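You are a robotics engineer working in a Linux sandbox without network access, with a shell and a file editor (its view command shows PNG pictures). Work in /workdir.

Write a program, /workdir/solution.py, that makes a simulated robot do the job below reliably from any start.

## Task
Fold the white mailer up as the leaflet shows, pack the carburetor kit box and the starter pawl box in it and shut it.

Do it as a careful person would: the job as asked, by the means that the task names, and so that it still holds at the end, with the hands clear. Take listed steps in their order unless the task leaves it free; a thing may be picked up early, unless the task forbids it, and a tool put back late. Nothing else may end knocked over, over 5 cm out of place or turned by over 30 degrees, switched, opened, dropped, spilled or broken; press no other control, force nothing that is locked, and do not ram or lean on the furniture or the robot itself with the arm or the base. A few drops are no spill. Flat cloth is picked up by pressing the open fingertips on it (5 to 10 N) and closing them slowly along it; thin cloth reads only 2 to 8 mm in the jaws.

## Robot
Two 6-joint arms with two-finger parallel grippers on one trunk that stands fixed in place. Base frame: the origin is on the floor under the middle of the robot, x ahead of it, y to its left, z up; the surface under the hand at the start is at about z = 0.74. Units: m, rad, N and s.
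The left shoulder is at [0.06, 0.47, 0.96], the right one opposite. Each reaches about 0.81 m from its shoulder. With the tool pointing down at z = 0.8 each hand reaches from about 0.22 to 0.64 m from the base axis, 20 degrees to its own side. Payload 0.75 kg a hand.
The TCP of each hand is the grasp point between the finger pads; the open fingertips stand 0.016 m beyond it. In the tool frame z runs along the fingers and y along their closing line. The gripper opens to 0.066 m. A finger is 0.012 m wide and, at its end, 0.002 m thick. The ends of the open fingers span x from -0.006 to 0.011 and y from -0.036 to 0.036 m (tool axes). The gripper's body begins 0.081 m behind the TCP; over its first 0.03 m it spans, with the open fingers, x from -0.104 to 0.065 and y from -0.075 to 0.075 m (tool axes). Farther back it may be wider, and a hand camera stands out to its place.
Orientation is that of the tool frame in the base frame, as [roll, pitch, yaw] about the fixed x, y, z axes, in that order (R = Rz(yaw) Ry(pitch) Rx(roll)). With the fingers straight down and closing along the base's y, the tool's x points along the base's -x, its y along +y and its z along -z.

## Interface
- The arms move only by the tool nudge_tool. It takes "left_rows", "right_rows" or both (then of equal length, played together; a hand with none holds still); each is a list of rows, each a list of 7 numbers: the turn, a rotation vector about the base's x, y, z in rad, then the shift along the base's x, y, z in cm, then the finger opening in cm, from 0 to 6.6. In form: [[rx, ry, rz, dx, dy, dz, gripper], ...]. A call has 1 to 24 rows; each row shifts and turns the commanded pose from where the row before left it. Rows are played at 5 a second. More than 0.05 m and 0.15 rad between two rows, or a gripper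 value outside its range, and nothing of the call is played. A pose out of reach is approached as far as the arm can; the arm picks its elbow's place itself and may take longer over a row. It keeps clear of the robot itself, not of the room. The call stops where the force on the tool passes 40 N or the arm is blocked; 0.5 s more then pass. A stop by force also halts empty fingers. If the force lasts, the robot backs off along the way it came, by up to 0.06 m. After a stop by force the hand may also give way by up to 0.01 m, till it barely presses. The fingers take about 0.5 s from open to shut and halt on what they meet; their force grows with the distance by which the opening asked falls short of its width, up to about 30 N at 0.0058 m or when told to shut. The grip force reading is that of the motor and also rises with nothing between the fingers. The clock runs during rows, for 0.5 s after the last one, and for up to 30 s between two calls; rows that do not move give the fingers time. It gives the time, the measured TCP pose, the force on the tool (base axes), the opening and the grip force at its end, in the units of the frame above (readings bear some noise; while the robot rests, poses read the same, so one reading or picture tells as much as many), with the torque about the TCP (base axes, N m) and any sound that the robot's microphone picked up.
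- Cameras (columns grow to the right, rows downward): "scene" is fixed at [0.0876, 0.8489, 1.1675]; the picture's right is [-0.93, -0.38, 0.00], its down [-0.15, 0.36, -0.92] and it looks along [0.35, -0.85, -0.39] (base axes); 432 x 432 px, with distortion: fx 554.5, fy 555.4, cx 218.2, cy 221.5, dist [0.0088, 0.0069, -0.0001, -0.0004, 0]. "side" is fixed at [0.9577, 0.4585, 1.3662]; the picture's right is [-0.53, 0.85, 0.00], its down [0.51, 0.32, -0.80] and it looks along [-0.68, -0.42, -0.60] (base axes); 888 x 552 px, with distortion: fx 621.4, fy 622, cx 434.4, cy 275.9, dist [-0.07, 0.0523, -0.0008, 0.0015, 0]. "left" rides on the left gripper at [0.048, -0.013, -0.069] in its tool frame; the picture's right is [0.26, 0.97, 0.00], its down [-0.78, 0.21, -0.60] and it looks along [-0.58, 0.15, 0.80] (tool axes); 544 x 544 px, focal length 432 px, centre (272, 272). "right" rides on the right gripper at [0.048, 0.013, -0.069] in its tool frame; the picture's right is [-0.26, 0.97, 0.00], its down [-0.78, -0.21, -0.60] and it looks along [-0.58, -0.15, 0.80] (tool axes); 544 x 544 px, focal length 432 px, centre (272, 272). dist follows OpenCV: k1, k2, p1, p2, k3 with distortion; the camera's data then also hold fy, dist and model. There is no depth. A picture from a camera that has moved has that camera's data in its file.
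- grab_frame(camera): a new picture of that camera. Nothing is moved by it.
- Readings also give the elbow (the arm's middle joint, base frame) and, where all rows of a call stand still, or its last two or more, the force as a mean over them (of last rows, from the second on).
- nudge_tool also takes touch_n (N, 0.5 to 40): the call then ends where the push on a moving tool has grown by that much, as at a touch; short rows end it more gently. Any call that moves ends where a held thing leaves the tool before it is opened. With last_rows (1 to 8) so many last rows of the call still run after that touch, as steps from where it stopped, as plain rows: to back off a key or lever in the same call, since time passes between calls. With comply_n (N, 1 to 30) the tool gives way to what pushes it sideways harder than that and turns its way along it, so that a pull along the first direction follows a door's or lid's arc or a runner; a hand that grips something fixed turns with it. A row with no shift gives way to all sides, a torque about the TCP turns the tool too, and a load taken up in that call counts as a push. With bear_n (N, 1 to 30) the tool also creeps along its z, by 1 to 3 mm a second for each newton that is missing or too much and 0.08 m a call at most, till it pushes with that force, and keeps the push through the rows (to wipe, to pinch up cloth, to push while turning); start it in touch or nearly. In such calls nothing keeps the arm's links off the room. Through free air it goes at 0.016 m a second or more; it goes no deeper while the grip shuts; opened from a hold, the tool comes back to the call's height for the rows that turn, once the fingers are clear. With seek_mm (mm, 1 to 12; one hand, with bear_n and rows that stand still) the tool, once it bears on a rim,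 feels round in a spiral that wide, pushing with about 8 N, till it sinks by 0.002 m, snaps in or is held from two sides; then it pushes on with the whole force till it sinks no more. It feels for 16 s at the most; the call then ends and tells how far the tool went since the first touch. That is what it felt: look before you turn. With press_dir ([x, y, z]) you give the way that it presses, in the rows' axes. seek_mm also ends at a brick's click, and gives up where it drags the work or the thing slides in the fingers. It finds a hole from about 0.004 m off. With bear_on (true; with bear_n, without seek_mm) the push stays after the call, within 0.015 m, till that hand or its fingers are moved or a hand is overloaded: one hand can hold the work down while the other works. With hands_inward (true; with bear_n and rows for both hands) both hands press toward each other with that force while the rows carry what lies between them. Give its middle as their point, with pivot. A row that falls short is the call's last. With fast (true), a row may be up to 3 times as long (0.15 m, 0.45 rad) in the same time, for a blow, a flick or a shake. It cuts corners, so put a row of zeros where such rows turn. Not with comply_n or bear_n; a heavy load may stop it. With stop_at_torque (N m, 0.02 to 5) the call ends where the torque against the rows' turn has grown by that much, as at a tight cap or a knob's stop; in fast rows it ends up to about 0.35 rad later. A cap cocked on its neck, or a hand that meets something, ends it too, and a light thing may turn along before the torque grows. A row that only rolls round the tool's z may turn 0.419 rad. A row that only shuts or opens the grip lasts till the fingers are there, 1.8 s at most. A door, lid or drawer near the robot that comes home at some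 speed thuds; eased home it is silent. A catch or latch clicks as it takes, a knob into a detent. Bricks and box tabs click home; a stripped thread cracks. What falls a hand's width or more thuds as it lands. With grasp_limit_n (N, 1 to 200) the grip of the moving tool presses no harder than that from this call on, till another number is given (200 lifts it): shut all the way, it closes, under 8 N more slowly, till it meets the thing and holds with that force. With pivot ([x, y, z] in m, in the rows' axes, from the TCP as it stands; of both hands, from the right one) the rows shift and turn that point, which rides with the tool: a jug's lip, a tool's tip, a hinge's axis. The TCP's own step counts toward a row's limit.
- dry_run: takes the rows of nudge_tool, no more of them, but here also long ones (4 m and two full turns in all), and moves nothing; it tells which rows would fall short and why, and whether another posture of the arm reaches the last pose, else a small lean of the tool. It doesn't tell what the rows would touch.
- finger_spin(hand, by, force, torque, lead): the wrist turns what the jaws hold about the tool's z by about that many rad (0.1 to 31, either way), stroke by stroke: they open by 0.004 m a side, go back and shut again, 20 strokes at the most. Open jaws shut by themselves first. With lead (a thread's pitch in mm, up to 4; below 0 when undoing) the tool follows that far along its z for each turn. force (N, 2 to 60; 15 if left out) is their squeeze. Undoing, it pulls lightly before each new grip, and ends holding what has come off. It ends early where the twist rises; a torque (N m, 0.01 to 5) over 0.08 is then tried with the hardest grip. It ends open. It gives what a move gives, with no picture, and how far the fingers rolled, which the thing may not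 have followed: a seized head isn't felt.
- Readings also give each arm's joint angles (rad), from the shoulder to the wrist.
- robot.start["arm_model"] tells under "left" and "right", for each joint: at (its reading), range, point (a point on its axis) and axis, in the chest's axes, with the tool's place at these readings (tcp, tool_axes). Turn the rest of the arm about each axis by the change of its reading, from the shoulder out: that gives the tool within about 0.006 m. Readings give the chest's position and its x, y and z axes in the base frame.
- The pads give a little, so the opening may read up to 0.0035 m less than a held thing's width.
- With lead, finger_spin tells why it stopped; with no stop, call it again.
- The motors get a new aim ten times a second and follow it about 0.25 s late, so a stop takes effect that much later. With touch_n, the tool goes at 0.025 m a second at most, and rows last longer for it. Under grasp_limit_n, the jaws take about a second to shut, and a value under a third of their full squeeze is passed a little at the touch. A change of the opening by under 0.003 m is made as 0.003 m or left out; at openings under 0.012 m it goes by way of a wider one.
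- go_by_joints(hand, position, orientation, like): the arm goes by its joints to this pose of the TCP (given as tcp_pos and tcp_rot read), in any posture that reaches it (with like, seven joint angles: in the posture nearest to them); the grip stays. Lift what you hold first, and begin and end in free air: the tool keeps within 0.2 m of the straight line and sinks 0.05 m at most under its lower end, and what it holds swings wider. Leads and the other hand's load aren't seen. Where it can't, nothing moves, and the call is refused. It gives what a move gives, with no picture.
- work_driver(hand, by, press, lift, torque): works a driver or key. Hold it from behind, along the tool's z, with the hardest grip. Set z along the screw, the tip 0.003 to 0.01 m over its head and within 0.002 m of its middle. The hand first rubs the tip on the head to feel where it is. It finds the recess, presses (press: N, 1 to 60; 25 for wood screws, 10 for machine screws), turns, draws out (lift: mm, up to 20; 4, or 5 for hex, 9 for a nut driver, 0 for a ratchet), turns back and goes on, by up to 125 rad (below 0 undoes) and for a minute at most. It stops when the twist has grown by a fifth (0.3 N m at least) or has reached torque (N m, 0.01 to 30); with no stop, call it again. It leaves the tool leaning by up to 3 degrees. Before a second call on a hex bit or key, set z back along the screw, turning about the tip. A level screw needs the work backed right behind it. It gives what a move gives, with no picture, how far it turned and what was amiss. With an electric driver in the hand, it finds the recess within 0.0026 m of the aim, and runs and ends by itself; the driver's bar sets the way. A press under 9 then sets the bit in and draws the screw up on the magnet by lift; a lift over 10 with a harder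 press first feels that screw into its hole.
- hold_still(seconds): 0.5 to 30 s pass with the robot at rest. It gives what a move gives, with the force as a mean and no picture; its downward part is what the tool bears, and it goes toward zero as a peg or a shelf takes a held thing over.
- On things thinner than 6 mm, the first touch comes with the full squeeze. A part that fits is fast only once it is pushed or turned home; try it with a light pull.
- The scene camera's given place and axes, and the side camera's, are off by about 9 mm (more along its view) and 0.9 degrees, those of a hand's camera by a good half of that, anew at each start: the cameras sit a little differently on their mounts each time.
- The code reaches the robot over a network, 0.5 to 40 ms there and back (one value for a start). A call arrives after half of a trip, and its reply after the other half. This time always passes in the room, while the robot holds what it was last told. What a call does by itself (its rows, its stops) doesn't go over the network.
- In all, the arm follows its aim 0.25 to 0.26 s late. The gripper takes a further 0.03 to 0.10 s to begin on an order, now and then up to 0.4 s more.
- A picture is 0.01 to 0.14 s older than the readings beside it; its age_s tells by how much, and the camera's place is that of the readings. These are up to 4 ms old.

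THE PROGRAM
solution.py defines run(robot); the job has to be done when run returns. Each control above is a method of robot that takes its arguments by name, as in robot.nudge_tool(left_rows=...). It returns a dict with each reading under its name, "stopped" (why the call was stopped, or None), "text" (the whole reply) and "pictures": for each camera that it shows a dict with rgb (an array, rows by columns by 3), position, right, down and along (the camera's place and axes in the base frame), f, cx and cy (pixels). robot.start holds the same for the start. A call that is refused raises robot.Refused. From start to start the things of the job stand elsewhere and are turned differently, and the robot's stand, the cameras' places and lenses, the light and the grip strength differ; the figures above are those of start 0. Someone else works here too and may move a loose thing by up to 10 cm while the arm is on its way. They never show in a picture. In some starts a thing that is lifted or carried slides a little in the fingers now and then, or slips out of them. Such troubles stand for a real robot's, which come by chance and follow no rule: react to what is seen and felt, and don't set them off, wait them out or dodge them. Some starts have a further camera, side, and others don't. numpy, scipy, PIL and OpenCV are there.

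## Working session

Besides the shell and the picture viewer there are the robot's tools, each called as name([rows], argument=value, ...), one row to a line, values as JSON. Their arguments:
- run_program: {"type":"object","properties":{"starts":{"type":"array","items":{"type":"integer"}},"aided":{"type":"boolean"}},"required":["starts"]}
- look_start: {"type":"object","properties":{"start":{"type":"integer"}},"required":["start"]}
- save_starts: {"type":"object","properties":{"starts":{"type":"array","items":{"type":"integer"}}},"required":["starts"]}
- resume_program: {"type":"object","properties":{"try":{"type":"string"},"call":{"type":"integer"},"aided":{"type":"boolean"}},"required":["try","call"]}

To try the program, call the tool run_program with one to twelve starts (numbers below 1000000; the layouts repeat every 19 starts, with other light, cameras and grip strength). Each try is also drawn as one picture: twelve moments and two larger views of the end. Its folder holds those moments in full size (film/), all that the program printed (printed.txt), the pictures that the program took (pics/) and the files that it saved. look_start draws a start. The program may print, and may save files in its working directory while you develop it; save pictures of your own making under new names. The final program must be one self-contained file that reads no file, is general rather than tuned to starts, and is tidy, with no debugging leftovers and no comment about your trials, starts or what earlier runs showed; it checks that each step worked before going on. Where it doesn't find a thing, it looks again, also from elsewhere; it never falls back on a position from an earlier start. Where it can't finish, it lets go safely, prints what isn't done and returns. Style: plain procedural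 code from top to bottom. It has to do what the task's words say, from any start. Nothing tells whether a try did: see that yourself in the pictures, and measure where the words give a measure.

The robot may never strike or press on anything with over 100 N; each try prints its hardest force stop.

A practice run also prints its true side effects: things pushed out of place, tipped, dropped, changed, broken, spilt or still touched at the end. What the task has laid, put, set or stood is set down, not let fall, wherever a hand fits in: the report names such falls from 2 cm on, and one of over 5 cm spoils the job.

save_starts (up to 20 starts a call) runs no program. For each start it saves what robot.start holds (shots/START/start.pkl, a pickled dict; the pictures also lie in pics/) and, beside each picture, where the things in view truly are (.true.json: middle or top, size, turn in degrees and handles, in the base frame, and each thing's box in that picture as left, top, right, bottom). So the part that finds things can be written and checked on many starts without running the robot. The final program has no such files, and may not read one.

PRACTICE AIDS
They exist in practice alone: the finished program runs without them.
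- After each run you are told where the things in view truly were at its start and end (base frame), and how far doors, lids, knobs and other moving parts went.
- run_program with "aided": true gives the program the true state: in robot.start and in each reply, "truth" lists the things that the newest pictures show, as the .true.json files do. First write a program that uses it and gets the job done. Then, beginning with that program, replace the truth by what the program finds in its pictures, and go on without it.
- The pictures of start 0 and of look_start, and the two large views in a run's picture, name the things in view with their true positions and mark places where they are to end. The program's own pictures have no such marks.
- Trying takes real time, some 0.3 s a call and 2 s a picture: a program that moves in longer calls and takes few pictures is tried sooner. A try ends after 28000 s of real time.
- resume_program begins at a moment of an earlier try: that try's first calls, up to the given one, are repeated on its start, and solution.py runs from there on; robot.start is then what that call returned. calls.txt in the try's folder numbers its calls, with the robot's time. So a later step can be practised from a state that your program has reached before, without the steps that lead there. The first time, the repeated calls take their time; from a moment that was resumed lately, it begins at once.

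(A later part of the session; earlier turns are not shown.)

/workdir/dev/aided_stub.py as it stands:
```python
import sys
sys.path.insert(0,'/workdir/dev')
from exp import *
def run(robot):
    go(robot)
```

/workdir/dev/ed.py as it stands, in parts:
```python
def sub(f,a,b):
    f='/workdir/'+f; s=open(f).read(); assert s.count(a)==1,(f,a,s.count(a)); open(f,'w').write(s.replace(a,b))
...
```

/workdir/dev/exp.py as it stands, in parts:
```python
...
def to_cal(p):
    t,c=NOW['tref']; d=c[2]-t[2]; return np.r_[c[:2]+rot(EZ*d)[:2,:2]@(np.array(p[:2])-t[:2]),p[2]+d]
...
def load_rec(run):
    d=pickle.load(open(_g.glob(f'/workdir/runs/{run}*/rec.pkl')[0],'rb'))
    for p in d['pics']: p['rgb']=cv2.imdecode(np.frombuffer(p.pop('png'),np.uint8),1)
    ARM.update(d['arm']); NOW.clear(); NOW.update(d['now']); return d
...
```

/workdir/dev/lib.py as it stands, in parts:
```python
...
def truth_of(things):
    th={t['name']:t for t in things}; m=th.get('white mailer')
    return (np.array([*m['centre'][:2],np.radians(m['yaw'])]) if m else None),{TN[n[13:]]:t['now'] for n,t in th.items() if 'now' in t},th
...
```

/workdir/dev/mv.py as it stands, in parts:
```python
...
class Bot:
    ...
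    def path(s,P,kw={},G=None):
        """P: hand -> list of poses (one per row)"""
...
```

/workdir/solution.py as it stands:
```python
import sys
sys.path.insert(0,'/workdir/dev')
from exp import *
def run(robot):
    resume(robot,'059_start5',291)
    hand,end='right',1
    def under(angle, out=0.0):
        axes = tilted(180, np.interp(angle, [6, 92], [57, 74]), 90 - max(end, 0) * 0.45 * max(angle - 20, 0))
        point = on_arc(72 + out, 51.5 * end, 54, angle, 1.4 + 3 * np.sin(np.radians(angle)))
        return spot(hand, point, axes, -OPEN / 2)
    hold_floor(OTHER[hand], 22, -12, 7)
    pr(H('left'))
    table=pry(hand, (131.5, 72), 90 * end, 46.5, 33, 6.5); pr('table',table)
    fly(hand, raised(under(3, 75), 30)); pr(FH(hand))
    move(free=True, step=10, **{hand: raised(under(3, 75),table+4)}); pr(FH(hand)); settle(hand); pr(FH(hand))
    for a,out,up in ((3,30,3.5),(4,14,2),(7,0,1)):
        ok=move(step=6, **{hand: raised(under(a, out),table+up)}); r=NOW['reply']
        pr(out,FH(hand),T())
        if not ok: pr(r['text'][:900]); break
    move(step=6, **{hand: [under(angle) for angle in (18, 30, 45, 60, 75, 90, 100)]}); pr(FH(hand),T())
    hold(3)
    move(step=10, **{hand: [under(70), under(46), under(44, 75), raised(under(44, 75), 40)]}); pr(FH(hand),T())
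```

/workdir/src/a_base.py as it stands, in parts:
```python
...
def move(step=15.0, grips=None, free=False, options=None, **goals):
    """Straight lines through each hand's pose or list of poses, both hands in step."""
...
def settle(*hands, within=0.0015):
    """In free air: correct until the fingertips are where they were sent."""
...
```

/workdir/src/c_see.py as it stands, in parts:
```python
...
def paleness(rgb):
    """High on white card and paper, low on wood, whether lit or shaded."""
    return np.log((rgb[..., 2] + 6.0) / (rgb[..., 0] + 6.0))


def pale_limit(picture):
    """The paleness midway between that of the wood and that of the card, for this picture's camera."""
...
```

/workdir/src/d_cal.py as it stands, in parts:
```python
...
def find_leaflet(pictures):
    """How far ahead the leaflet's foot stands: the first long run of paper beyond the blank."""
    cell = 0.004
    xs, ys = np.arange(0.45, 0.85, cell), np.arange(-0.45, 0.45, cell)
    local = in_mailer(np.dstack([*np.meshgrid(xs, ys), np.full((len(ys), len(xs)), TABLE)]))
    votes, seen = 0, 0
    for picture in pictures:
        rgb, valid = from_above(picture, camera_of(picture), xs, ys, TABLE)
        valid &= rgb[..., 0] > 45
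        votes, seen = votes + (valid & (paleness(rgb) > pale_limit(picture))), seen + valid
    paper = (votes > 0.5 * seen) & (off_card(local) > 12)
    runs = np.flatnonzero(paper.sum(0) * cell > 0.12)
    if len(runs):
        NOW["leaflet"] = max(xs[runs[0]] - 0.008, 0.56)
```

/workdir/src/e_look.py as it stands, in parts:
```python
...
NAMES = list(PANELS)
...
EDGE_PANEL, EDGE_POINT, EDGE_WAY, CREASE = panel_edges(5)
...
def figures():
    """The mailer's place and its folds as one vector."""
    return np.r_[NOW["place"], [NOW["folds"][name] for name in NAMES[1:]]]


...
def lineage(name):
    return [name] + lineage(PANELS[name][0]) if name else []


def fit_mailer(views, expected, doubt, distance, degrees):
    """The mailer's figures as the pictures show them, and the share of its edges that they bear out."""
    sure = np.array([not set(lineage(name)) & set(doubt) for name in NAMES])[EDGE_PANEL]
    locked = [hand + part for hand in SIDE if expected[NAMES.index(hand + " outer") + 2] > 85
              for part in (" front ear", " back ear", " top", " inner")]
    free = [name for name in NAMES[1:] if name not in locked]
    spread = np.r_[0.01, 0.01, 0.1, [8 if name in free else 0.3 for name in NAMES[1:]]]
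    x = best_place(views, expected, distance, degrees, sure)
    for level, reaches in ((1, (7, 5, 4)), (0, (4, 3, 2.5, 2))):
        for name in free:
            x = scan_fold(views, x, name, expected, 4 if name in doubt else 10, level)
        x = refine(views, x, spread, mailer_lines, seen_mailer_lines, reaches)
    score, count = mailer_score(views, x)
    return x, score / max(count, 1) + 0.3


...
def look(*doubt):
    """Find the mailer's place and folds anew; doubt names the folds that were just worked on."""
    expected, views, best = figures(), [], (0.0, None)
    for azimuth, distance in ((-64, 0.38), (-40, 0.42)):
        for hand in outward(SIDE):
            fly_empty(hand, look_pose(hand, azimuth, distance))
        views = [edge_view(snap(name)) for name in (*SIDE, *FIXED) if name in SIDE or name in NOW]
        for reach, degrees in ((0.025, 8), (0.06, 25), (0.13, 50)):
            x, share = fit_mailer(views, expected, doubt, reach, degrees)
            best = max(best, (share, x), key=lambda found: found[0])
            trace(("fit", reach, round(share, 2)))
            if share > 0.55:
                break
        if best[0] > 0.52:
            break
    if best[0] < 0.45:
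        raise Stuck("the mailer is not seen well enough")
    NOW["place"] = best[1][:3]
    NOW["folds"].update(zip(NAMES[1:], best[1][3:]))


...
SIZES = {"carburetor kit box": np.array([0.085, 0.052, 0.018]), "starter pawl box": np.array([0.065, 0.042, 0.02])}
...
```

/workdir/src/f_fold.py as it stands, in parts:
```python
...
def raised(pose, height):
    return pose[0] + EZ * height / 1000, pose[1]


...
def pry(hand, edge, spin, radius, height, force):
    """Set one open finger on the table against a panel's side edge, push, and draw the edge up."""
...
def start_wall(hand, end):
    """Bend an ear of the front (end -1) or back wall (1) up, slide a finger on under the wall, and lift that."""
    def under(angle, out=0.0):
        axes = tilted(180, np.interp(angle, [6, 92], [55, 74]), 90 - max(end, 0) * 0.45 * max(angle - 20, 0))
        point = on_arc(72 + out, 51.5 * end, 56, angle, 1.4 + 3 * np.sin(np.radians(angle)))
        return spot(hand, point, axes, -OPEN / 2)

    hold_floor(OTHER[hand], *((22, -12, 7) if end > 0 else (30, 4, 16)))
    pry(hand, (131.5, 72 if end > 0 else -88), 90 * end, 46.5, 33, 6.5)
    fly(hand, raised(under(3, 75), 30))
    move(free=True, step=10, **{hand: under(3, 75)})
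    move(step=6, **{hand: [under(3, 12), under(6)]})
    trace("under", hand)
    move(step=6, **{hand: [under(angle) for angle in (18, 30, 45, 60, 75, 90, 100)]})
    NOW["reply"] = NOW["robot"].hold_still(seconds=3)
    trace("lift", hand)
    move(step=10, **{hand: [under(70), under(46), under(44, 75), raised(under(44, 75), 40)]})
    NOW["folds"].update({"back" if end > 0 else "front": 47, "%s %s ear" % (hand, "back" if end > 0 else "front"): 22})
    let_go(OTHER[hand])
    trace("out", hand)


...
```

```bash
cd /workdir/dev; cat ed.py; cat > /tmp/e.py <<'E'
from ed import *
sub('f_fold.py','''np.interp(angle, [6, 92], [55, 74])''','''np.interp(angle, [6, 92], [57, 74])''')
sub('f_fold.py','''51.5 * end, 56, angle''','''51.5 * end, 55, angle''')
sub('f_fold.py','''    pry(hand, (131.5, 72 if end > 0 else -88), 90 * end, 46.5, 33, 6.5)
    fly(hand, raised(under(3, 75), 30))
    move(free=True, step=10, **{hand: under(3, 75)})
    move(step=6, **{hand: [under(3, 12), under(6)]})
''','''    table = pry(hand, (131.5, 72 if end > 0 else -88), 90 * end, 46.5, 33, 6.5)
    fly(hand, raised(under(3, 75), 30))
    move(free=True, step=10, **{hand: raised(under(3, 75), table + 4)})
    settle(hand)
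    move(step=6, **{hand: [raised(under(3, 30), table + 3.5), raised(under(4, 14), table + 2), raised(under(7), table + 1)]})
''')
sub('d_cal.py','''        valid &= rgb[..., 0] > 45
        votes, seen = votes + (valid & (paleness(rgb) > pale_limit(picture))), seen + valid
''','''        valid &= rgb[..., 0] > 45
        if valid.any():
            bright = rgb[..., 0] > 0.7 * np.median(rgb[..., 0][valid])
            votes, seen = votes + (valid & bright & (paleness(rgb) > pale_limit(picture))), seen + valid
''')
sub('e_look.py','''def fit_mailer(views, expected, doubt, distance, degrees):
    """The mailer's figures as the pictures show them, and the share of its edges that they bear out."""
    sure = np.array([not set(lineage(name)) & set(doubt) for name in NAMES])[EDGE_PANEL]
    locked = [hand + part for hand in SIDE if expected[NAMES.index(hand + " outer") + 2] > 85
              for part in (" front ear", " back ear", " top", " inner")]
    free = [name for name in NAMES[1:] if name not in locked]
''','''def loose_folds(doubt):
    """The folds that may have changed: not those that are still flat and untouched, nor those in a locked side."""
    locked = [hand + part for hand in SIDE if NOW["folds"][hand + " outer"] > 85
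              for part in (" front ear", " back ear", " top", " inner")]
    return [name for name in NAMES[1:] if name not in locked and (NOW["folds"][name] or name in doubt)]


def fit_mailer(views, doubt, distance, degrees):
    """The mailer's figures as the pictures show them, and the share of its edges that they bear out."""
    expected, free = figures(), loose_folds(doubt)
    sure = np.array([not set(lineage(name)) & set(doubt) for name in NAMES])[EDGE_PANEL]
''')
sub('e_look.py','''    expected, views, best = figures(), [], (0.0, None)
''','''    best = (0.0, None)
''')
sub('e_look.py','fit_mailer(views, expected, doubt, reach, degrees)','fit_mailer(views, doubt, reach, degrees)')
sub('e_look.py','''    NOW["folds"].update(zip(NAMES[1:], best[1][3:]))
''','''    NOW["folds"].update({name: best[1][NAMES.index(name) + 2] for name in loose_folds(doubt)})
''')
E
PYTHONPATH=.:$PYTHONPATH python /tmp/e.py; cat > /tmp/l.py <<'E'
from exp import *
import glob
for run in sorted(glob.glob('/workdir/runs/05[69]*')):
    run=os.path.basename(run)
    d=load_rec(run+'/'[:0]) if run!='059_start1' and run!='056_start1' else load_rec(run[:-1]+'[1]')
    P=[p for p in d['pics'] if p['tag'] and p['tag'][0]=='cal' and p['tag'][1]==4]
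    old=NOW['leaflet']; NOW['leaflet']=0.58
    pl,f,th=truth_of(d['start']); NOW['place']=to_cal(pl)
    for k in [k for k in NOW if k.startswith('limit')]: del NOW[k]
    cams={id(p):p['cam'] for p in P}
    find_leaflet([p for p in P if p['name'] in SIDE]+[p for p in P if p['name'] not in SIDE][-2:]); print(run,round(old,3),round(NOW['leaflet'],3))
    b=[l for l in open(f'/workdir/runs/{run}/log.txt') if l.startswith('BOX')]
    for n in SIZES:
        v=eval(next(l for l in b if n[:4] in l).split(' ',2)[2].split(']')[0]+']'); 
        if n in th: print('    ',n[:4],(np.array(v)-np.array(th[n]['centre'])*1000).round())
E
sed -i 's#f./workdir/runs/{run}\*/rec.pkl.)\[0\]#f"/workdir/runs/{run}*/rec.pkl"))[0]#; s#open(_g.glob(f"/workdir/runs/{run}\*/rec#open(sorted(_g.glob(f"/workdir/runs/{run}*/rec#' exp.py; grep -n "rec.pkl" exp.py;  PYTHONPATH=.:$PYTHONPATH python /tmp/l.py 2>&1 | tail -42
```

```text
def sub(f,a,b):
    f='/workdir/'+f; s=open(f).read(); assert s.count(a)==1,(f,a,s.count(a)); open(f,'w').write(s.replace(a,b))
def between(f,a,b,new):
    f='/workdir/'+f; s=open(f).read(); assert s.count(a)==1,(f,a,s.count(a)); i=s.index(a); j=s.index(b,i) if b else len(s); open(f,'w').write(s[:i]+new+s[j:])
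138:def save_rec(**k): pickle.dump(dict(pics=REC,arm={h:dict(a,pictures=[]) for h,a in ARM.items()},now={a:b for a,b in NOW.items() if a not in('robot','views','reply')},**k),open('rec.pkl','wb'))
140:    d=pickle.load(open(sorted(_g.glob(f"/workdir/runs/{run}*/rec.pkl"))[0],'rb'))
056_start0 0.642 0.642
     carb [  -8.    0. -708.]
     star [   0.   -0. -826.]
056_start12 0.582 0.578
     carb [   1.    0. -613.]
     star [   2.    0. -579.]
056_start14 0.638 0.634
     carb [  -1.   -4. -825.]
     star [  -9.   -4. -703.]
056_start3 0.658 0.658
     carb [  -1.   -6. -869.]
     star [   1.   -6. -759.]
056_start5 0.56 0.56
     carb [   8.    3. -824.]
     star [   3.    1. -632.]
056_start9 0.662 0.662
     carb [  -8.   -1. -695.]
     star [  -3.    1. -893.]
059_start1 0.67 0.674
     carb [-2.  3. -0.]
     star [4. 7. 0.]
059_start18 0.746 0.742
     carb [ 2. -4.  0.]
     star [-5. -3.  0.]
059_start2 0.682 0.686
     carb [ 1. -3.  0.]
     star [-5. -3.  0.]
059_start4 0.574 0.574
     carb [-5.  4.  0.]
     star [1. 6. 1.]
059_start5 0.56 0.56
     carb [6. 0. 0.]
     star [6. 1. 0.]
059_start8 0.622 0.622
     carb [1. 1. 0.]
     star [4. 2. 1.]Traceback (most recent call last):
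  File "/tmp/e.py", line 2, in <module>
    sub('f_fold.py','''np.interp(angle, [6, 92], [55, 74])''','''np.interp(angle, [6, 92], [57, 74])''')
    ~~~^^^^^^^^^^^^^^^^^^^^^^^^^^^^^^^^^^^^^^^^^^^^^^^^^^^^^^^^^^^^^^^^^^^^^^^^^^^^^^^^^^^^^^^^^^^^^^^^^
  File "/workdir/dev/ed.py", line 2, in sub
    f='/workdir/'+f; s=open(f).read(); assert s.count(a)==1,(f,a,s.count(a)); open(f,'w').write(s.replace(a,b))
                       ~~~~^^^
FileNotFoundError: [Errno 2] No such file or directory: '/workdir/f_fold.py'
```

```bash
cd /workdir/dev; sed -i "s#f='/workdir/'+f#f='/workdir/'+(f if '/' in f else 'src/'+f)#" ed.py; echo 'cd /workdir/dev; PYTHONPATH=.:$PYTHONPATH python "$@"' > /usr/local/bin/dp 2>/dev/null || echo nowrite; echo '#!/bin/bash
cd /workdir/dev; PYTHONPATH=.:$PYTHONPATH python "$@"' > /workdir/dev/dp; chmod +x dp; ./dp /tmp/e.py; ./dp /tmp/l.py 2>&1 | grep start
```

```text
nowrite
056_start0 0.642 0.642
056_start12 0.582 0.578
056_start14 0.638 0.638
056_start3 0.658 0.658
056_start5 0.56 0.646
056_start9 0.662 0.662
059_start1 0.67 0.674
059_start18 0.746 0.742
059_start2 0.682 0.686
059_start4 0.574 0.574
059_start5 0.56 0.646
059_start8 0.622 0.626bash: /usr/local/bin/dp: No such file or directory
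```

```bash
cd /workdir; cp dev/aided_stub.py solution.py; cp -r src bak/src_061; cd dev; ./dp d6.py 2>&1 | tail -30
```

```text
True rq[1.7 -0.1 1.3 0.6]
('STEP', 'fold the back')
   TIGHT right ['start_wall:97'] 2
('STEP', 'fold the back')
('STEP', 'fold the front')
('STEP', 'fold the front')
('STEP', 'set the mailer straight')
('STEP', 'fold the right back ear')
('STEP', 'fold the right front ear')
('STEP', 'fold the left back ear')
('STEP', 'fold the left front ear')
('STEP', 'set the mailer straight')
('STEP', 'fold the right outer')
   TIGHT right ['sweep:188'] 6
   TIGHT right ['sweep:188'] 5
('STEP', 'fold the right outer')
   TIGHT right ['lock_side:319'] 8
('STEP', 'fold the left outer')
   TIGHT left ['sweep:188'] 6
   TIGHT left ['sweep:188'] 5
('STEP', 'fold the left outer')
   TIGHT left ['lock_side:319'] 8
('STEP', 'pack the carburetor kit box')
('STEP', 'pack the carburetor kit box')
('STEP', 'pack the starter pawl box')
('STEP', 'fold the flap')
('STEP', 'fold the right wing')
('STEP', 'fold the left wing')
('STEP', 'fold the lid')
done
```

run_program(starts=[19,22,25,26,28,29,30,31,32,34,35,36], aided=true)

```text
start 19: the program ran to its end; ended at 1507 s after 835 calls; force stops 0; side effects: none; picture: runs/062_start19/film.png
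truly, at the start (base frame, m): white mailer middle [0.302, 0.092, 0.741], turned -75.0 degrees; carburetor kit box middle [0.374, 0.375, 0.749], turned 40.0 degrees; white mailer inside top [0.306, 0.093, 0.743], turned -75.0 degrees; starter pawl box middle [0.335, -0.19, 0.75], turned -77.0 degrees; white mailer left back ear middle [0.356, 0.219, 0.741], turned to 0.0 degrees (shut 90.0, open 0.0); white mailer left inner wall middle [0.25, 0.283, 0.741], turned to -0.0 degrees (shut 90.0, open 0.0); white mailer left wall top middle [0.26, 0.248, 0.741], turned to -0.0 degrees (shut 90.0, open 0.0); white mailer left lid wing middle [0.439, 0.236, 0.741], turned to 0.0 degrees (shut 90.0, open 0.0); white mailer right front ear middle [0.249, -0.034, 0.741], turned to -0.0 degrees (shut 90.0, open 0.0); white mailer left outer wall middle [0.27, 0.211, 0.741], turned to -0.0 degrees (shut 90.0, open 0.0); white mailer right outer wall middle [0.335, -0.026, 0.741], turned to -0.0 degrees (shut 90.0, open 0.0); white mailer right wall top middle [0.345, -0.063, 0.741], turned to -0.0 degrees (shut 90.0, open 0.0); white mailer right inner wall middle [0.354, -0.098, 0.741], turned to -0.0 degrees (shut 90.0, open 0.0); white mailer front wall middle [0.22, 0.07, 0.741], turned to 0.0 degrees (shut 90.0, open 0.0); white mailer right back ear middle [0.412, 0.011, 0.741], turned to 0.0 degrees (shut 90.0, open 0.0); white mailer back wall middle [0.386, 0.115, 0.741], turned to -0.0 degrees (shut 90.0, open 0.0)
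truly, at the end (base frame, m): white mailer left wall top middle [0.362, 0.086, 0.81], turned to 92.2 degrees (shut 90.0, open 0.0); white mailer right wall top middle [0.359, -0.085, 0.81], turned to 90.7 degrees (shut 90.0, open 0.0); white mailer left front ear middle [0.333, 0.086, 0.775], turned to 89.7 degrees (shut 90.0, open 0.0); white mailer right front ear middle [0.33, -0.084, 0.775], turned to 89.5 degrees (shut 90.0, open 0.0); white mailer left lid wing middle [0.364, 0.074, 0.783], turned to 98.7 degrees (shut 90.0, open 0.0); white mailer left outer wall middle [0.362, 0.089, 0.776], turned to 89.6 degrees (shut 90.0, open 0.0); white mailer left inner wall middle [0.362, 0.082, 0.777], turned to 87.2 degrees (shut 90.0, open 0.0); white mailer right lid wing middle [0.361, -0.073, 0.783], turned to 98.6 degrees (shut 90.0, open 0.0); white mailer right outer wall middle [0.359, -0.088, 0.776], turned to 89.6 degrees (shut 90.0, open 0.0); white mailer right inner wall middle [0.359, -0.081, 0.777], turned to 88.7 degrees (shut 90.0, open 0.0); white mailer lid middle [0.361, 0.001, 0.808], turned to 91.3 degrees (shut 90.0, open 0.0); white mailer front wall middle [0.309, 0.001, 0.776], turned to 89.3 degrees (shut 90.0, open 0.0); white mailer tuck flap middle [0.312, 0.001, 0.775], turned to 88.3 degrees (shut 90.0, open 0.0); white mailer back wall middle [0.411, 0.0, 0.776], turned to 91.1 degrees (shut 90.0, open 0.0)
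truly, parts that move: white mailer left back ear turns from 90 (shut) to 0 (open) degrees: 0 at the start, -57.6 to 172 on the way, 89.7 at the end; white mailer left inner wall turns from 90 (shut) to 0 (open) degrees: -0 at the start, -0 to 109.7 on the way, 87.2 at the end; white mailer left wall top turns from 90 (shut) to 0 (open) degrees: -0 at the start, -0 to 97.9 on the way, 92.2 at the end; white mailer left lid wing turns from 90 (shut) to 0 (open) degrees: 0 at the start, 0 to 172 on the way, 98.7 at the end; white mailer right front ear turns from 90 (shut) to 0 (open) degrees: -0 at the start, -50.9 to 172 on the way, 89.5 at the end; white mailer left outer wall turns from 90 (shut) to 0 (open) degrees: -0 at the start, -12.5 to 90.6 on the way, 89.6 at the end; white mailer right outer wall turns from 90 (shut) to 0 (open) degrees: -0 at the start, -5.5 to 90.6 on the way, 89.6 at the end; white mailer right wall top turns from 90 (shut) to 0 (open) degrees: -0 at the start, -0 to 93.8 on the way, 90.7 at the end
While trying to set the starter pawl box aside: the starter pawl box is no longer where it was seen.

start 22: the program ran to its end; ended at 1382 s after 774 calls; force stops 0; side effects: none; picture: runs/062_start22/film.png
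truly, at the start (base frame, m): white mailer middle [0.332, 0.044, 0.741], turned -57.0 degrees; carburetor kit box middle [0.3, 0.362, 0.749], turned -120.0 degrees; white mailer inside top [0.335, 0.046, 0.743], turned -57.0 degrees; starter pawl box middle [0.444, -0.213, 0.75], turned -9.0 degrees; white mailer right front ear middle [0.32, -0.093, 0.741], turned to -0.0 degrees (shut 90.0, open 0.0); white mailer right outer wall middle [0.399, -0.059, 0.741], turned to -0.0 degrees (shut 90.0, open 0.0); white mailer right wall top middle [0.42, -0.091, 0.741], turned to -0.0 degrees (shut 90.0, open 0.0); white mailer left back ear middle [0.344, 0.18, 0.741], turned to 0.0 degrees (shut 90.0, open 0.0); white mailer right inner wall middle [0.44, -0.122, 0.741], turned to -0.0 degrees (shut 90.0, open 0.0); white mailer left lid wing middle [0.418, 0.222, 0.741], turned to 0.0 degrees (shut 90.0, open 0.0); white mailer front wall middle [0.26, -0.003, 0.741], turned to 0.0 degrees (shut 90.0, open 0.0); white mailer left outer wall middle [0.265, 0.146, 0.741], turned to -0.0 degrees (shut 90.0, open 0.0); white mailer left wall top middle [0.244, 0.178, 0.741], turned to -0.0 degrees (shut 90.0, open 0.0); white mailer right back ear middle [0.462, 0.0, 0.741], turned to 0.0 degrees (shut 90.0, open 0.0); white mailer left inner wall middle [0.224, 0.209, 0.741], turned to -0.0 degrees (shut 90.0, open 0.0); white mailer back wall middle [0.404, 0.091, 0.741], turned to -0.0 degrees (shut 90.0, open 0.0)
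truly, at the end (base frame, m): white mailer middle [0.352, -0.002, 0.741], turned -88.0 degrees; white mailer right wall top middle [0.355, -0.087, 0.811], turned to 87.6 degrees (shut 90.0, open 0.0); white mailer left wall top middle [0.349, 0.084, 0.811], turned to 87.0 degrees (shut 90.0, open 0.0); white mailer right front ear middle [0.326, -0.088, 0.775], turned to 89.5 degrees (shut 90.0, open 0.0); white mailer left front ear middle [0.32, 0.083, 0.775], turned to 89.5 degrees (shut 90.0, open 0.0); white mailer right lid wing middle [0.357, -0.074, 0.783], turned to 99.3 degrees (shut 90.0, open 0.0); white mailer right outer wall middle [0.355, -0.09, 0.776], turned to 89.6 degrees (shut 90.0, open 0.0); white mailer right inner wall middle [0.355, -0.083, 0.777], turned to 91.8 degrees (shut 90.0, open 0.0); white mailer left outer wall middle [0.349, 0.087, 0.776], turned to 89.6 degrees (shut 90.0, open 0.0); white mailer left lid wing middle [0.352, 0.072, 0.783], turned to 98.7 degrees (shut 90.0, open 0.0); white mailer left inner wall middle [0.35, 0.08, 0.777], turned to 92.4 degrees (shut 90.0, open 0.0); white mailer lid middle [0.353, -0.002, 0.808], turned to 91.3 degrees (shut 90.0, open 0.0); white mailer left back ear middle [0.377, 0.084, 0.774], turned to 89.5 degrees (shut 90.0, open 0.0); white mailer front wall middle [0.3, -0.003, 0.776], turned to 89.3 degrees (shut 90.0, open 0.0); white mailer tuck flap middle [0.303, -0.003, 0.775], turned to 88.3 degrees (shut 90.0, open 0.0); white mailer back wall middle [0.403, 0.0, 0.776], turned to 91.1 degrees (shut 90.0, open 0.0)
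truly, parts that move: white mailer right front ear turns from 90 (shut) to 0 (open) degrees: -0 at the start, -36.9 to 172 on the way, 89.5 at the end; white mailer right outer wall turns from 90 (shut) to 0 (open) degrees: -0 at the start, -6.7 to 91.1 on the way, 89.6 at the end; white mailer right wall top turns from 90 (shut) to 0 (open) degrees: -0 at the start, -0 to 94.1 on the way, 87.6 at the end; white mailer left back ear turns from 90 (shut) to 0 (open) degrees: 0 at the start, -52.5 to 172 on the way, 89.5 at the end; white mailer right inner wall turns from 90 (shut) to 0 (open) degrees: -0 at the start, -0 to 110.2 on the way, 91.8 at the end; white mailer left lid wing turns from 90 (shut) to 0 (open) degrees: 0 at the start, 0 to 172 on the way, 98.7 at the end; white mailer front wall turns from 90 (shut) to 0 (open) degrees: 0 at the start, 0 to 151 on the way, 89.3 at the end; white mailer left outer wall turns from 90 (shut) to 0 (open) degrees: -0 at the start, -10.1 to 90.4 on the way, 89.6 at the end

start 25: the program ran to its end; ended at 1404 s after 771 calls; force stops 0; side effects: none; picture: runs/062_start25/film.png
truly, at the start (base frame, m): white mailer middle [0.323, -0.059, 0.741], turned -63.0 degrees; carburetor kit box middle [0.318, 0.264, 0.749], turned 113.0 degrees; white mailer inside top [0.326, -0.057, 0.743], turned -63.0 degrees; starter pawl box middle [0.304, -0.409, 0.75], turned 29.0 degrees; white mailer right inner wall middle [0.413, -0.235, 0.741], turned to -0.0 degrees (shut 90.0, open 0.0); white mailer right wall top middle [0.397, -0.202, 0.741], turned to -0.0 degrees (shut 90.0, open 0.0); white mailer right outer wall middle [0.379, -0.169, 0.741], turned to -0.0 degrees (shut 90.0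, open 0.0); white mailer right front ear middle [0.297, -0.194, 0.741], turned to -0.0 degrees (shut 90.0, open 0.0); white mailer right back ear middle [0.447, -0.116, 0.741], turned to 0.0 degrees (shut 90.0, open 0.0); white mailer left outer wall middle [0.266, 0.05, 0.741], turned to -0.0 degrees (shut 90.0, open 0.0); white mailer left wall top middle [0.249, 0.084, 0.741], turned to -0.0 degrees (shut 90.0, open 0.0); white mailer left back ear middle [0.348, 0.075, 0.741], turned to 0.0 degrees (shut 90.0, open 0.0); white mailer left inner wall middle [0.232, 0.117, 0.741], turned to -0.0 degrees (shut 90.0, open 0.0); white mailer left front ear middle [0.198, -0.002, 0.741], turned to -0.0 degrees (shut 90.0, open 0.0); white mailer front wall middle [0.247, -0.098, 0.741], turned to 0.0 degrees (shut 90.0, open 0.0); white mailer back wall middle [0.399, -0.02, 0.741], turned to -0.0 degrees (shut 90.0, open 0.0)
truly, at the end (base frame, m): white mailer middle [0.357, -0.007, 0.741], turned -90.0 degrees; carburetor kit box middle [0.364, 0.019, 0.752], turned 0.0 degrees; starter pawl box middle [0.366, -0.039, 0.753], turned 180.0 degrees; white mailer right wall top middle [0.358, -0.092, 0.811], turned to 81.4 degrees (shut 90.0, open 0.0); white mailer left wall top middle [0.357, 0.078, 0.811], turned to 85.5 degrees (shut 90.0, open 0.0); white mailer right front ear middle [0.329, -0.093, 0.775], turned to 89.5 degrees (shut 90.0, open 0.0); white mailer left front ear middle [0.327, 0.078, 0.775], turned to 89.5 degrees (shut 90.0, open 0.0); white mailer right outer wall middle [0.358, -0.096, 0.776], turned to 89.7 degrees (shut 90.0, open 0.0); white mailer right lid wing middle [0.36, -0.08, 0.783], turned to 98.8 degrees (shut 90.0, open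 0.0); white mailer right inner wall middle [0.358, -0.089, 0.778], turned to 98.0 degrees (shut 90.0, open 0.0); white mailer left outer wall middle [0.357, 0.081, 0.776], turned to 89.6 degrees (shut 90.0, open 0.0); white mailer left lid wing middle [0.359, 0.066, 0.783], turned to 98.8 degrees (shut 90.0, open 0.0); white mailer left inner wall middle [0.357, 0.074, 0.777], turned to 93.9 degrees (shut 90.0, open 0.0); white mailer lid middle [0.357, -0.007, 0.808], turned to 91.4 degrees (shut 90.0, open 0.0); white mailer front wall middle [0.305, -0.008, 0.776], turned to 89.3 degrees (shut 90.0, open 0.0); white mailer tuck flap middle [0.308, -0.008, 0.775], turned to 88.2 degrees (shut 90.0, open 0.0)
truly, parts that move: white mailer right inner wall turns from 90 (shut) to 0 (open) degrees: -0 at the start, -0 to 111.9 on the way, 98 at the end; white mailer right wall top turns from 90 (shut) to 0 (open) degrees: -0 at the start, -0 to 97.1 on the way, 81.4 at the end; white mailer right outer wall turns from 90 (shut) to 0 (open) degrees: -0 at the start, -6 to 90.6 on the way, 89.7 at the end; white mailer right front ear turns from 90 (shut) to 0 (open) degrees: -0 at the start, -61.4 to 172 on the way, 89.5 at the end; white mailer right back ear turns from 90 (shut) to 0 (open) degrees: 0 at the start, -55.3 to 172 on the way, 89.5 at the end; white mailer left outer wall turns from 90 (shut) to 0 (open) degrees: -0 at the start, -8.1 to 90.6 on the way, 89.6 at the end; white mailer left wall top turns from 90 (shut) to 0 (open) degrees: -0 at the start, -0 to 99.1 on the way, 85.5 at the end; white mailer left back ear turns from 90 (shut) to 0 (open) degrees: 0 at the start, -55.3 to 172 on the way, 89.5 at the end

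start 26: the program ran to its end; ended at 1379 s after 766 calls; force stops 1, the hardest at 40 N; side effects: none; picture: runs/062_start26/film.png
truly, at the start (base frame, m): white mailer middle [0.417, -0.14, 0.741], turned -111.0 degrees; carburetor kit box middle [0.406, 0.218, 0.749], turned 97.0 degrees; white mailer inside top [0.421, -0.141, 0.743], turned -111.0 degrees; starter pawl box middle [0.347, -0.477, 0.75], turned -130.0 degrees; white mailer left front ear middle [0.377, -0.009, 0.741], turned to -0.0 degrees (shut 90.0, open 0.0); white mailer left outer wall middle [0.461, -0.025, 0.741], turned to -0.0 degrees (shut 90.0, open 0.0); white mailer left wall top middle [0.475, 0.01, 0.741], turned to -0.0 degrees (shut 90.0, open 0.0); white mailer left inner wall middle [0.488, 0.045, 0.741], turned to -0.0 degrees (shut 90.0, open 0.0); white mailer front wall middle [0.337, -0.109, 0.741], turned to 0.0 degrees (shut 90.0, open 0.0); white mailer right inner wall middle [0.347, -0.325, 0.741], turned to -0.0 degrees (shut 90.0, open 0.0); white mailer right wall top middle [0.36, -0.29, 0.741], turned to -0.0 degrees (shut 90.0, open 0.0); white mailer right outer wall middle [0.374, -0.255, 0.741], turned to -0.0 degrees (shut 90.0, open 0.0); white mailer right back ear middle [0.458, -0.271, 0.741], turned to 0.0 degrees (shut 90.0, open 0.0); white mailer left back ear middle [0.535, -0.069, 0.741], turned to 0.0 degrees (shut 90.0, open 0.0); white mailer right front ear middle [0.3, -0.21, 0.741], turned to -0.0 degrees (shut 90.0, open 0.0); white mailer right lid wing middle [0.54, -0.296, 0.741], turned to 0.0 degrees (shut 90.0, open 0.0)
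truly, at the end (base frame, m): white mailer right wall top middle [0.358, -0.084, 0.81], turned to 90.7 degrees (shut 90.0, open 0.0); white mailer left wall top middle [0.357, 0.086, 0.811], turned to 86.9 degrees (shut 90.0, open 0.0); white mailer right front ear middle [0.329, -0.084, 0.775], turned to 89.5 degrees (shut 90.0, open 0.0); white mailer right lid wing middle [0.36, -0.072, 0.783], turned to 99.2 degrees (shut 90.0, open 0.0); white mailer right outer wall middle [0.358, -0.087, 0.776], turned to 89.6 degrees (shut 90.0, open 0.0); white mailer left front ear middle [0.328, 0.086, 0.775], turned to 89.5 degrees (shut 90.0, open 0.0); white mailer right inner wall middle [0.358, -0.08, 0.777], turned to 88.7 degrees (shut 90.0, open 0.0); white mailer left lid wing middle [0.359, 0.074, 0.783], turned to 98.8 degrees (shut 90.0, open 0.0); white mailer left outer wall middle [0.357, 0.09, 0.776], turned to 89.6 degrees (shut 90.0, open 0.0); white mailer left inner wall middle [0.357, 0.082, 0.777], turned to 92.5 degrees (shut 90.0, open 0.0); white mailer lid middle [0.358, 0.001, 0.808], turned to 91.3 degrees (shut 90.0, open 0.0); white mailer front wall middle [0.306, 0.001, 0.776], turned to 89.3 degrees (shut 90.0, open 0.0); white mailer tuck flap middle [0.309, 0.001, 0.775], turned to 88.3 degrees (shut 90.0, open 0.0); white mailer back wall middle [0.408, 0.001, 0.776], turned to 91.1 degrees (shut 90.0, open 0.0)
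truly, parts that move: white mailer left front ear turns from 90 (shut) to 0 (open) degrees: -0 at the start, -58.9 to 172 on the way, 89.5 at the end; white mailer left outer wall turns from 90 (shut) to 0 (open) degrees: -0 at the start, -8.4 to 90.6 on the way, 89.6 at the end; white mailer left wall top turns from 90 (shut) to 0 (open) degrees: -0 at the start, -0 to 98.5 on the way, 86.9 at the end; white mailer left inner wall turns from 90 (shut) to 0 (open) degrees: -0 at the start, -0 to 111.6 on the way, 92.5 at the end; white mailer front wall turns from 90 (shut) to 0 (open) degrees: 0 at the start, 0 to 157 on the way, 89.3 at the end; white mailer right inner wall turns from 90 (shut) to 0 (open) degrees: -0 at the start, -0 to 110.6 on the way, 88.7 at the end; white mailer right wall top turns from 90 (shut) to 0 (open) degrees: -0 at the start, -0 to 98.9 on the way, 90.7 at the end; white mailer right outer wall turns from 90 (shut) to 0 (open) degrees: -0 at the start, -4.2 to 90.6 on the way, 89.6 at the end

start 28: the program ran to its end; ended at 1371 s after 759 calls; force stops 0; side effects: none; picture: runs/062_start28/film.png
truly, at the start (base frame, m): white mailer middle [0.355, -0.043, 0.741], turned -107.0 degrees; carburetor kit box middle [0.31, 0.188, 0.749], turned 53.0 degrees; white mailer inside top [0.359, -0.044, 0.743], turned -107.0 degrees; starter pawl box middle [0.446, -0.242, 0.75], turned -144.0 degrees; white mailer left front ear middle [0.305, 0.084, 0.741], turned to -0.0 degrees (shut 90.0, open 0.0); white mailer left outer wall middle [0.391, 0.075, 0.741], turned to -0.0 degrees (shut 90.0, open 0.0); white mailer left wall top middle [0.401, 0.111, 0.741], turned to -0.0 degrees (shut 90.0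, open 0.0); white mailer left inner wall middle [0.412, 0.146, 0.741], turned to -0.0 degrees (shut 90.0, open 0.0); white mailer front wall middle [0.273, -0.019, 0.741], turned to 0.0 degrees (shut 90.0, open 0.0); white mailer left back ear middle [0.467, 0.036, 0.741], turned to 0.0 degrees (shut 90.0, open 0.0); white mailer right outer wall middle [0.32, -0.161, 0.741], turned to -0.0 degrees (shut 90.0, open 0.0); white mailer right wall top middle [0.309, -0.197, 0.741], turned to -0.0 degrees (shut 90.0, open 0.0); white mailer right front ear middle [0.243, -0.122, 0.741], turned to -0.0 degrees (shut 90.0, open 0.0); white mailer right inner wall middle [0.298, -0.233, 0.741], turned to -0.0 degrees (shut 90.0, open 0.0); white mailer right back ear middle [0.405, -0.171, 0.741], turned to 0.0 degrees (shut 90.0, open 0.0); white mailer back wall middle [0.438, -0.068, 0.741], turned to -0.0 degrees (shut 90.0, open 0.0)
truly, at the end (base frame, m): white mailer left wall top middle [0.359, 0.084, 0.81], turned to 94.0 degrees (shut 90.0, open 0.0); white mailer right wall top middle [0.353, -0.086, 0.811], turned to 79.9 degrees (shut 90.0, open 0.0); white mailer left front ear middle [0.33, 0.085, 0.775], turned to 89.5 degrees (shut 90.0, open 0.0); white mailer right front ear middle [0.324, -0.085, 0.775], turned to 89.5 degrees (shut 90.0, open 0.0); white mailer left lid wing middle [0.36, 0.072, 0.783], turned to 98.7 degrees (shut 90.0, open 0.0); white mailer left outer wall middle [0.359, 0.088, 0.776], turned to 89.6 degrees (shut 90.0, open 0.0); white mailer left inner wall middle [0.359, 0.081, 0.776], turned to 85.4 degrees (shut 90.0, open 0.0); white mailer right lid wing middle [0.355, -0.074, 0.783], turned to 98.6 degrees (shut 90.0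, open 0.0); white mailer right outer wall middle [0.353, -0.089, 0.776], turned to 89.7 degrees (shut 90.0, open 0.0); white mailer right inner wall middle [0.353, -0.082, 0.778], turned to 99.4 degrees (shut 90.0, open 0.0); white mailer lid middle [0.356, -0.001, 0.808], turned to 91.4 degrees (shut 90.0, open 0.0); white mailer front wall middle [0.304, 0.001, 0.776], turned to 89.3 degrees (shut 90.0, open 0.0); white mailer tuck flap middle [0.307, 0.001, 0.775], turned to 88.3 degrees (shut 90.0, open 0.0); white mailer back wall middle [0.407, -0.002, 0.776], turned to 91.1 degrees (shut 90.0, open 0.0)
truly, parts that move: white mailer left front ear turns from 90 (shut) to 0 (open) degrees: -0 at the start, -62.2 to 172 on the way, 89.5 at the end; white mailer left outer wall turns from 90 (shut) to 0 (open) degrees: -0 at the start, -11 to 90.6 on the way, 89.6 at the end; white mailer left wall top turns from 90 (shut) to 0 (open) degrees: -0 at the start, -0 to 99.3 on the way, 94 at the end; white mailer left inner wall turns from 90 (shut) to 0 (open) degrees: -0 at the start, -0 to 110.2 on the way, 85.4 at the end; white mailer front wall turns from 90 (shut) to 0 (open) degrees: 0 at the start, 0 to 158 on the way, 89.3 at the end; white mailer left back ear turns from 90 (shut) to 0 (open) degrees: 0 at the start, -54.5 to 172 on the way, 89.5 at the end; white mailer right outer wall turns from 90 (shut) to 0 (open) degrees: -0 at the start, -6.8 to 91 on the way, 89.7 at the end; white mailer right wall top turns from 90 (shut) to 0 (open) degrees: -0 at the start, -0 to 94.2 on the way, 79.9 at the end

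start 29: the program ran to its end; ended at 1398 s after 782 calls; force stops 0; side effects: none; picture: runs/062_start29/film.png
truly, at the start (base frame, m): white mailer middle [0.401, 0.081, 0.741], turned -57.0 degrees; carburetor kit box middle [0.393, 0.339, 0.749], turned -95.0 degrees; white mailer inside top [0.404, 0.084, 0.743], turned -57.0 degrees; starter pawl box middle [0.29, -0.161, 0.75], turned 96.0 degrees; white mailer right front ear middle [0.388, -0.055, 0.741], turned to -0.0 degrees (shut 90.0, open 0.0); white mailer front wall middle [0.329, 0.035, 0.741], turned to 0.0 degrees (shut 90.0, open 0.0); white mailer right outer wall middle [0.467, -0.022, 0.741], turned to -0.0 degrees (shut 90.0, open 0.0); white mailer right wall top middle [0.488, -0.054, 0.741], turned to -0.0 degrees (shut 90.0, open 0.0); white mailer right inner wall middle [0.508, -0.085, 0.741], turned to -0.0 degrees (shut 90.0, open 0.0); white mailer left lid wing middle [0.489, 0.259, 0.741], turned to 0.0 degrees (shut 90.0, open 0.0); white mailer left front ear middle [0.272, 0.126, 0.741], turned to -0.0 degrees (shut 90.0, open 0.0); white mailer left back ear middle [0.414, 0.218, 0.741], turned to 0.0 degrees (shut 90.0, open 0.0); white mailer right back ear middle [0.53, 0.036, 0.741], turned to 0.0 degrees (shut 90.0, open 0.0); white mailer left inner wall middle [0.294, 0.248, 0.741], turned to -0.0 degrees (shut 90.0, open 0.0); white mailer left wall top middle [0.314, 0.217, 0.741], turned to -0.0 degrees (shut 90.0, open 0.0); white mailer back wall middle [0.474, 0.128, 0.741], turned to -0.0 degrees (shut 90.0, open 0.0)
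truly, at the end (base frame, m): white mailer middle [0.345, -0.006, 0.741], turned -90.0 degrees; white mailer right wall top middle [0.345, -0.091, 0.81], turned to 92.3 degrees (shut 90.0, open 0.0); white mailer left wall top middle [0.344, 0.08, 0.81], turned to 93.8 degrees (shut 90.0, open 0.0); white mailer right front ear middle [0.316, -0.091, 0.775], turned to 89.5 degrees (shut 90.0, open 0.0); white mailer left front ear middle [0.315, 0.079, 0.775], turned to 89.5 degrees (shut 90.0, open 0.0); white mailer right lid wing middle [0.347, -0.079, 0.783], turned to 98.5 degrees (shut 90.0, open 0.0); white mailer right outer wall middle [0.345, -0.094, 0.776], turned to 89.6 degrees (shut 90.0, open 0.0); white mailer right inner wall middle [0.345, -0.087, 0.777], turned to 87.1 degrees (shut 90.0, open 0.0); white mailer left outer wall middle [0.344, 0.083, 0.776], turned to 89.6 degrees (shut 90.0, open 0.0); white mailer left lid wing middle [0.347, 0.068, 0.783], turned to 98.9 degrees (shut 90.0, open 0.0); white mailer left inner wall middle [0.344, 0.076, 0.776], turned to 85.6 degrees (shut 90.0, open 0.0); white mailer lid middle [0.345, -0.006, 0.808], turned to 91.4 degrees (shut 90.0, open 0.0); white mailer front wall middle [0.293, -0.006, 0.776], turned to 89.3 degrees (shut 90.0, open 0.0); white mailer tuck flap middle [0.296, -0.006, 0.775], turned to 88.3 degrees (shut 90.0, open 0.0); white mailer back wall middle [0.396, -0.005, 0.776], turned to 91.1 degrees (shut 90.0, open 0.0)
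truly, parts that move: white mailer right front ear turns from 90 (shut) to 0 (open) degrees: -0 at the start, -45.8 to 172 on the way, 89.5 at the end; white mailer front wall turns from 90 (shut) to 0 (open) degrees: 0 at the start, 0 to 153.4 on the way, 89.3 at the end; white mailer right outer wall turns from 90 (shut) to 0 (open) degrees: -0 at the start, -6.8 to 90.6 on the way, 89.6 at the end; white mailer right wall top turns from 90 (shut) to 0 (open) degrees: -0 at the start, -0 to 97.8 on the way, 92.3 at the end; white mailer right inner wall turns from 90 (shut) to 0 (open) degrees: -0 at the start, -0 to 110.4 on the way, 87.1 at the end; white mailer left lid wing turns from 90 (shut) to 0 (open) degrees: 0 at the start, 0 to 172 on the way, 98.9 at the end; white mailer left front ear turns from 90 (shut) to 0 (open) degrees: -0 at the start, -45.8 to 172 on the way, 89.5 at the end; white mailer left back ear turns from 90 (shut) to 0 (open) degrees: 0 at the start, -57 to 172 on the way, 89.5 at the end

start 30: the program ran to its end; ended at 1426 s after 782 calls; force stops 0; side effects: none; picture: runs/062_start30/film.png
truly, at the start (base frame, m): white mailer middle [0.328, -0.046, 0.741], turned -61.0 degrees; carburetor kit box middle [0.357, 0.253, 0.749], turned -94.0 degrees; white mailer inside top [0.332, -0.044, 0.743], turned -61.0 degrees; starter pawl box middle [0.298, -0.362, 0.75], turned -132.0 degrees; white mailer left back ear middle [0.349, 0.089, 0.741], turned to 0.0 degrees (shut 90.0, open 0.0); white mailer left outer wall middle [0.268, 0.061, 0.741], turned to -0.0 degrees (shut 90.0, open 0.0); white mailer back wall middle [0.403, -0.004, 0.741], turned to -0.0 degrees (shut 90.0, open 0.0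); white mailer left lid wing middle [0.426, 0.126, 0.741], turned to 0.0 degrees (shut 90.0, open 0.0); white mailer left wall top middle [0.25, 0.094, 0.741], turned to -0.0 degrees (shut 90.0, open 0.0); white mailer lid middle [0.477, 0.037, 0.741], turned to -0.0 degrees (shut 90.0, open 0.0); white mailer left inner wall middle [0.232, 0.126, 0.741], turned to -0.0 degrees (shut 90.0, open 0.0); white mailer left front ear middle [0.202, 0.006, 0.741], turned to -0.0 degrees (shut 90.0, open 0.0); white mailer front wall middle [0.253, -0.088, 0.741], turned to 0.0 degrees (shut 90.0, open 0.0); white mailer right back ear middle [0.454, -0.099, 0.741], turned to 0.0 degrees (shut 90.0, open 0.0); white mailer right front ear middle [0.307, -0.182, 0.741], turned to -0.0 degrees (shut 90.0, open 0.0); white mailer right wall top middle [0.407, -0.187, 0.741], turned to -0.0 degrees (shut 90.0, open 0.0)
truly, at the end (base frame, m): white mailer middle [0.354, 0.0, 0.741], turned -91.0 degrees; white mailer right wall top middle [0.353, -0.085, 0.811], turned to 84.3 degrees (shut 90.0, open 0.0); white mailer left wall top middle [0.355, 0.086, 0.81], turned to 94.0 degrees (shut 90.0, open 0.0); white mailer right front ear middle [0.324, -0.084, 0.775], turned to 89.5 degrees (shut 90.0, open 0.0); white mailer right lid wing middle [0.355, -0.073, 0.783], turned to 98.8 degrees (shut 90.0, open 0.0); white mailer right outer wall middle [0.353, -0.088, 0.776], turned to 89.6 degrees (shut 90.0, open 0.0); white mailer right inner wall middle [0.353, -0.081, 0.778], turned to 95.1 degrees (shut 90.0, open 0.0); white mailer left front ear middle [0.326, 0.086, 0.775], turned to 89.5 degrees (shut 90.0, open 0.0); white mailer left lid wing middle [0.357, 0.074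, 0.783], turned to 98.8 degrees (shut 90.0, open 0.0); white mailer left outer wall middle [0.355, 0.089, 0.776], turned to 89.6 degrees (shut 90.0, open 0.0); white mailer left inner wall middle [0.355, 0.082, 0.776], turned to 85.4 degrees (shut 90.0, open 0.0); white mailer lid middle [0.355, 0.0, 0.808], turned to 91.4 degrees (shut 90.0, open 0.0); white mailer front wall middle [0.302, 0.001, 0.776], turned to 89.3 degrees (shut 90.0, open 0.0); white mailer tuck flap middle [0.305, 0.001, 0.775], turned to 88.3 degrees (shut 90.0, open 0.0); white mailer left back ear middle [0.383, 0.085, 0.774], turned to 89.5 degrees (shut 90.0, open 0.0); white mailer back wall middle [0.405, 0.0, 0.776], turned to 91.1 degrees (shut 90.0, open 0.0)
truly, parts that move: white mailer left back ear turns from 90 (shut) to 0 (open) degrees: 0 at the start, -55.9 to 172 on the way, 89.5 at the end; white mailer left outer wall turns from 90 (shut) to 0 (open) degrees: -0 at the start, -10.8 to 90.6 on the way, 89.6 at the end; white mailer back wall turns from 90 (shut) to 0 (open) degrees: -0 at the start, -0 to 156 on the way, 91.1 at the end; white mailer left lid wing turns from 90 (shut) to 0 (open) degrees: 0 at the start, 0 to 172 on the way, 98.8 at the end; white mailer left wall top turns from 90 (shut) to 0 (open) degrees: -0 at the start, -0 to 99 on the way, 94 at the end; white mailer lid turns from 90 (shut) to 0 (open) degrees: -0 at the start, -0.9 to 91.5 on the way, 91.4 at the end; white mailer left inner wall turns from 90 (shut) to 0 (open) degrees: -0 at the start, -0 to 110.8 on the way, 85.4 at the end; white mailer left front ear turns from 90 (shut) to 0 (open) degrees: -0 at the start, -45.8 to 172 on the way, 89.5 at the end

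start 31: the program ran to its end; ended at 1498 s after 842 calls; force stops 0; side effects: none; picture: runs/062_start31/film.png
truly, at the start (base frame, m): white mailer middle [0.237, -0.076, 0.741], turned -80.0 degrees; carburetor kit box middle [0.304, 0.222, 0.749], turned 136.0 degrees; white mailer inside top [0.241, -0.076, 0.743], turned -80.0 degrees; starter pawl box middle [0.353, -0.355, 0.75], turned 171.0 degrees; white mailer left lid wing middle [0.387, 0.053, 0.741], turned to 0.0 degrees (shut 90.0, open 0.0); white mailer left back ear middle [0.302, 0.044, 0.741], turned to 0.0 degrees (shut 90.0, open 0.0); white mailer right inner wall middle [0.27, -0.271, 0.741], turned to -0.0 degrees (shut 90.0, open 0.0); white mailer right wall top middle [0.264, -0.235, 0.741], turned to -0.0 degrees (shut 90.0, open 0.0); white mailer left outer wall middle [0.216, 0.045, 0.741], turned to -0.0 degrees (shut 90.0, open 0.0); white mailer left wall top middle [0.21, 0.082, 0.741], turned to -0.0 degrees (shut 90.0, open 0.0); white mailer right back ear middle [0.338, -0.168, 0.741], turned to 0.0 degrees (shut 90.0, open 0.0); white mailer lid middle [0.405, -0.047, 0.741], turned to -0.0 degrees (shut 90.0, open 0.0); white mailer back wall middle [0.322, -0.062, 0.741], turned to -0.0 degrees (shut 90.0, open 0.0); white mailer left inner wall middle [0.204, 0.119, 0.741], turned to -0.0 degrees (shut 90.0, open 0.0); white mailer right outer wall middle [0.258, -0.197, 0.741], turned to -0.0 degrees (shut 90.0, open 0.0); white mailer right lid wing middle [0.422, -0.148, 0.741], turned to 0.0 degrees (shut 90.0, open 0.0)
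truly, at the end (base frame, m): white mailer middle [0.351, -0.005, 0.741], turned -90.0 degrees; white mailer right wall top middle [0.351, -0.091, 0.811], turned to 89.4 degrees (shut 90.0, open 0.0); white mailer left wall top middle [0.351, 0.08, 0.811], turned to 84.0 degrees (shut 90.0, open 0.0); white mailer right front ear middle [0.322, -0.091, 0.775], turned to 89.5 degrees (shut 90.0, open 0.0); white mailer left front ear middle [0.322, 0.08, 0.775], turned to 89.5 degrees (shut 90.0, open 0.0); white mailer right outer wall middle [0.351, -0.094, 0.776], turned to 89.6 degrees (shut 90.0, open 0.0); white mailer right lid wing middle [0.353, -0.079, 0.783], turned to 98.7 degrees (shut 90.0, open 0.0); white mailer right inner wall middle [0.351, -0.087, 0.777], turned to 90.0 degrees (shut 90.0, open 0.0); white mailer left outer wall middle [0.351, 0.083, 0.776], turned to 89.6 degrees (shut 90.0, open 0.0); white mailer left lid wing middle [0.353, 0.068, 0.783], turned to 98.5 degrees (shut 90.0, open 0.0); white mailer left inner wall middle [0.351, 0.076, 0.778], turned to 95.3 degrees (shut 90.0, open 0.0); white mailer lid middle [0.351, -0.005, 0.808], turned to 91.4 degrees (shut 90.0, open 0.0); white mailer front wall middle [0.299, -0.005, 0.776], turned to 89.3 degrees (shut 90.0, open 0.0); white mailer tuck flap middle [0.302, -0.005, 0.775], turned to 88.3 degrees (shut 90.0, open 0.0); white mailer back wall middle [0.402, -0.006, 0.776], turned to 91.1 degrees (shut 90.0, open 0.0)
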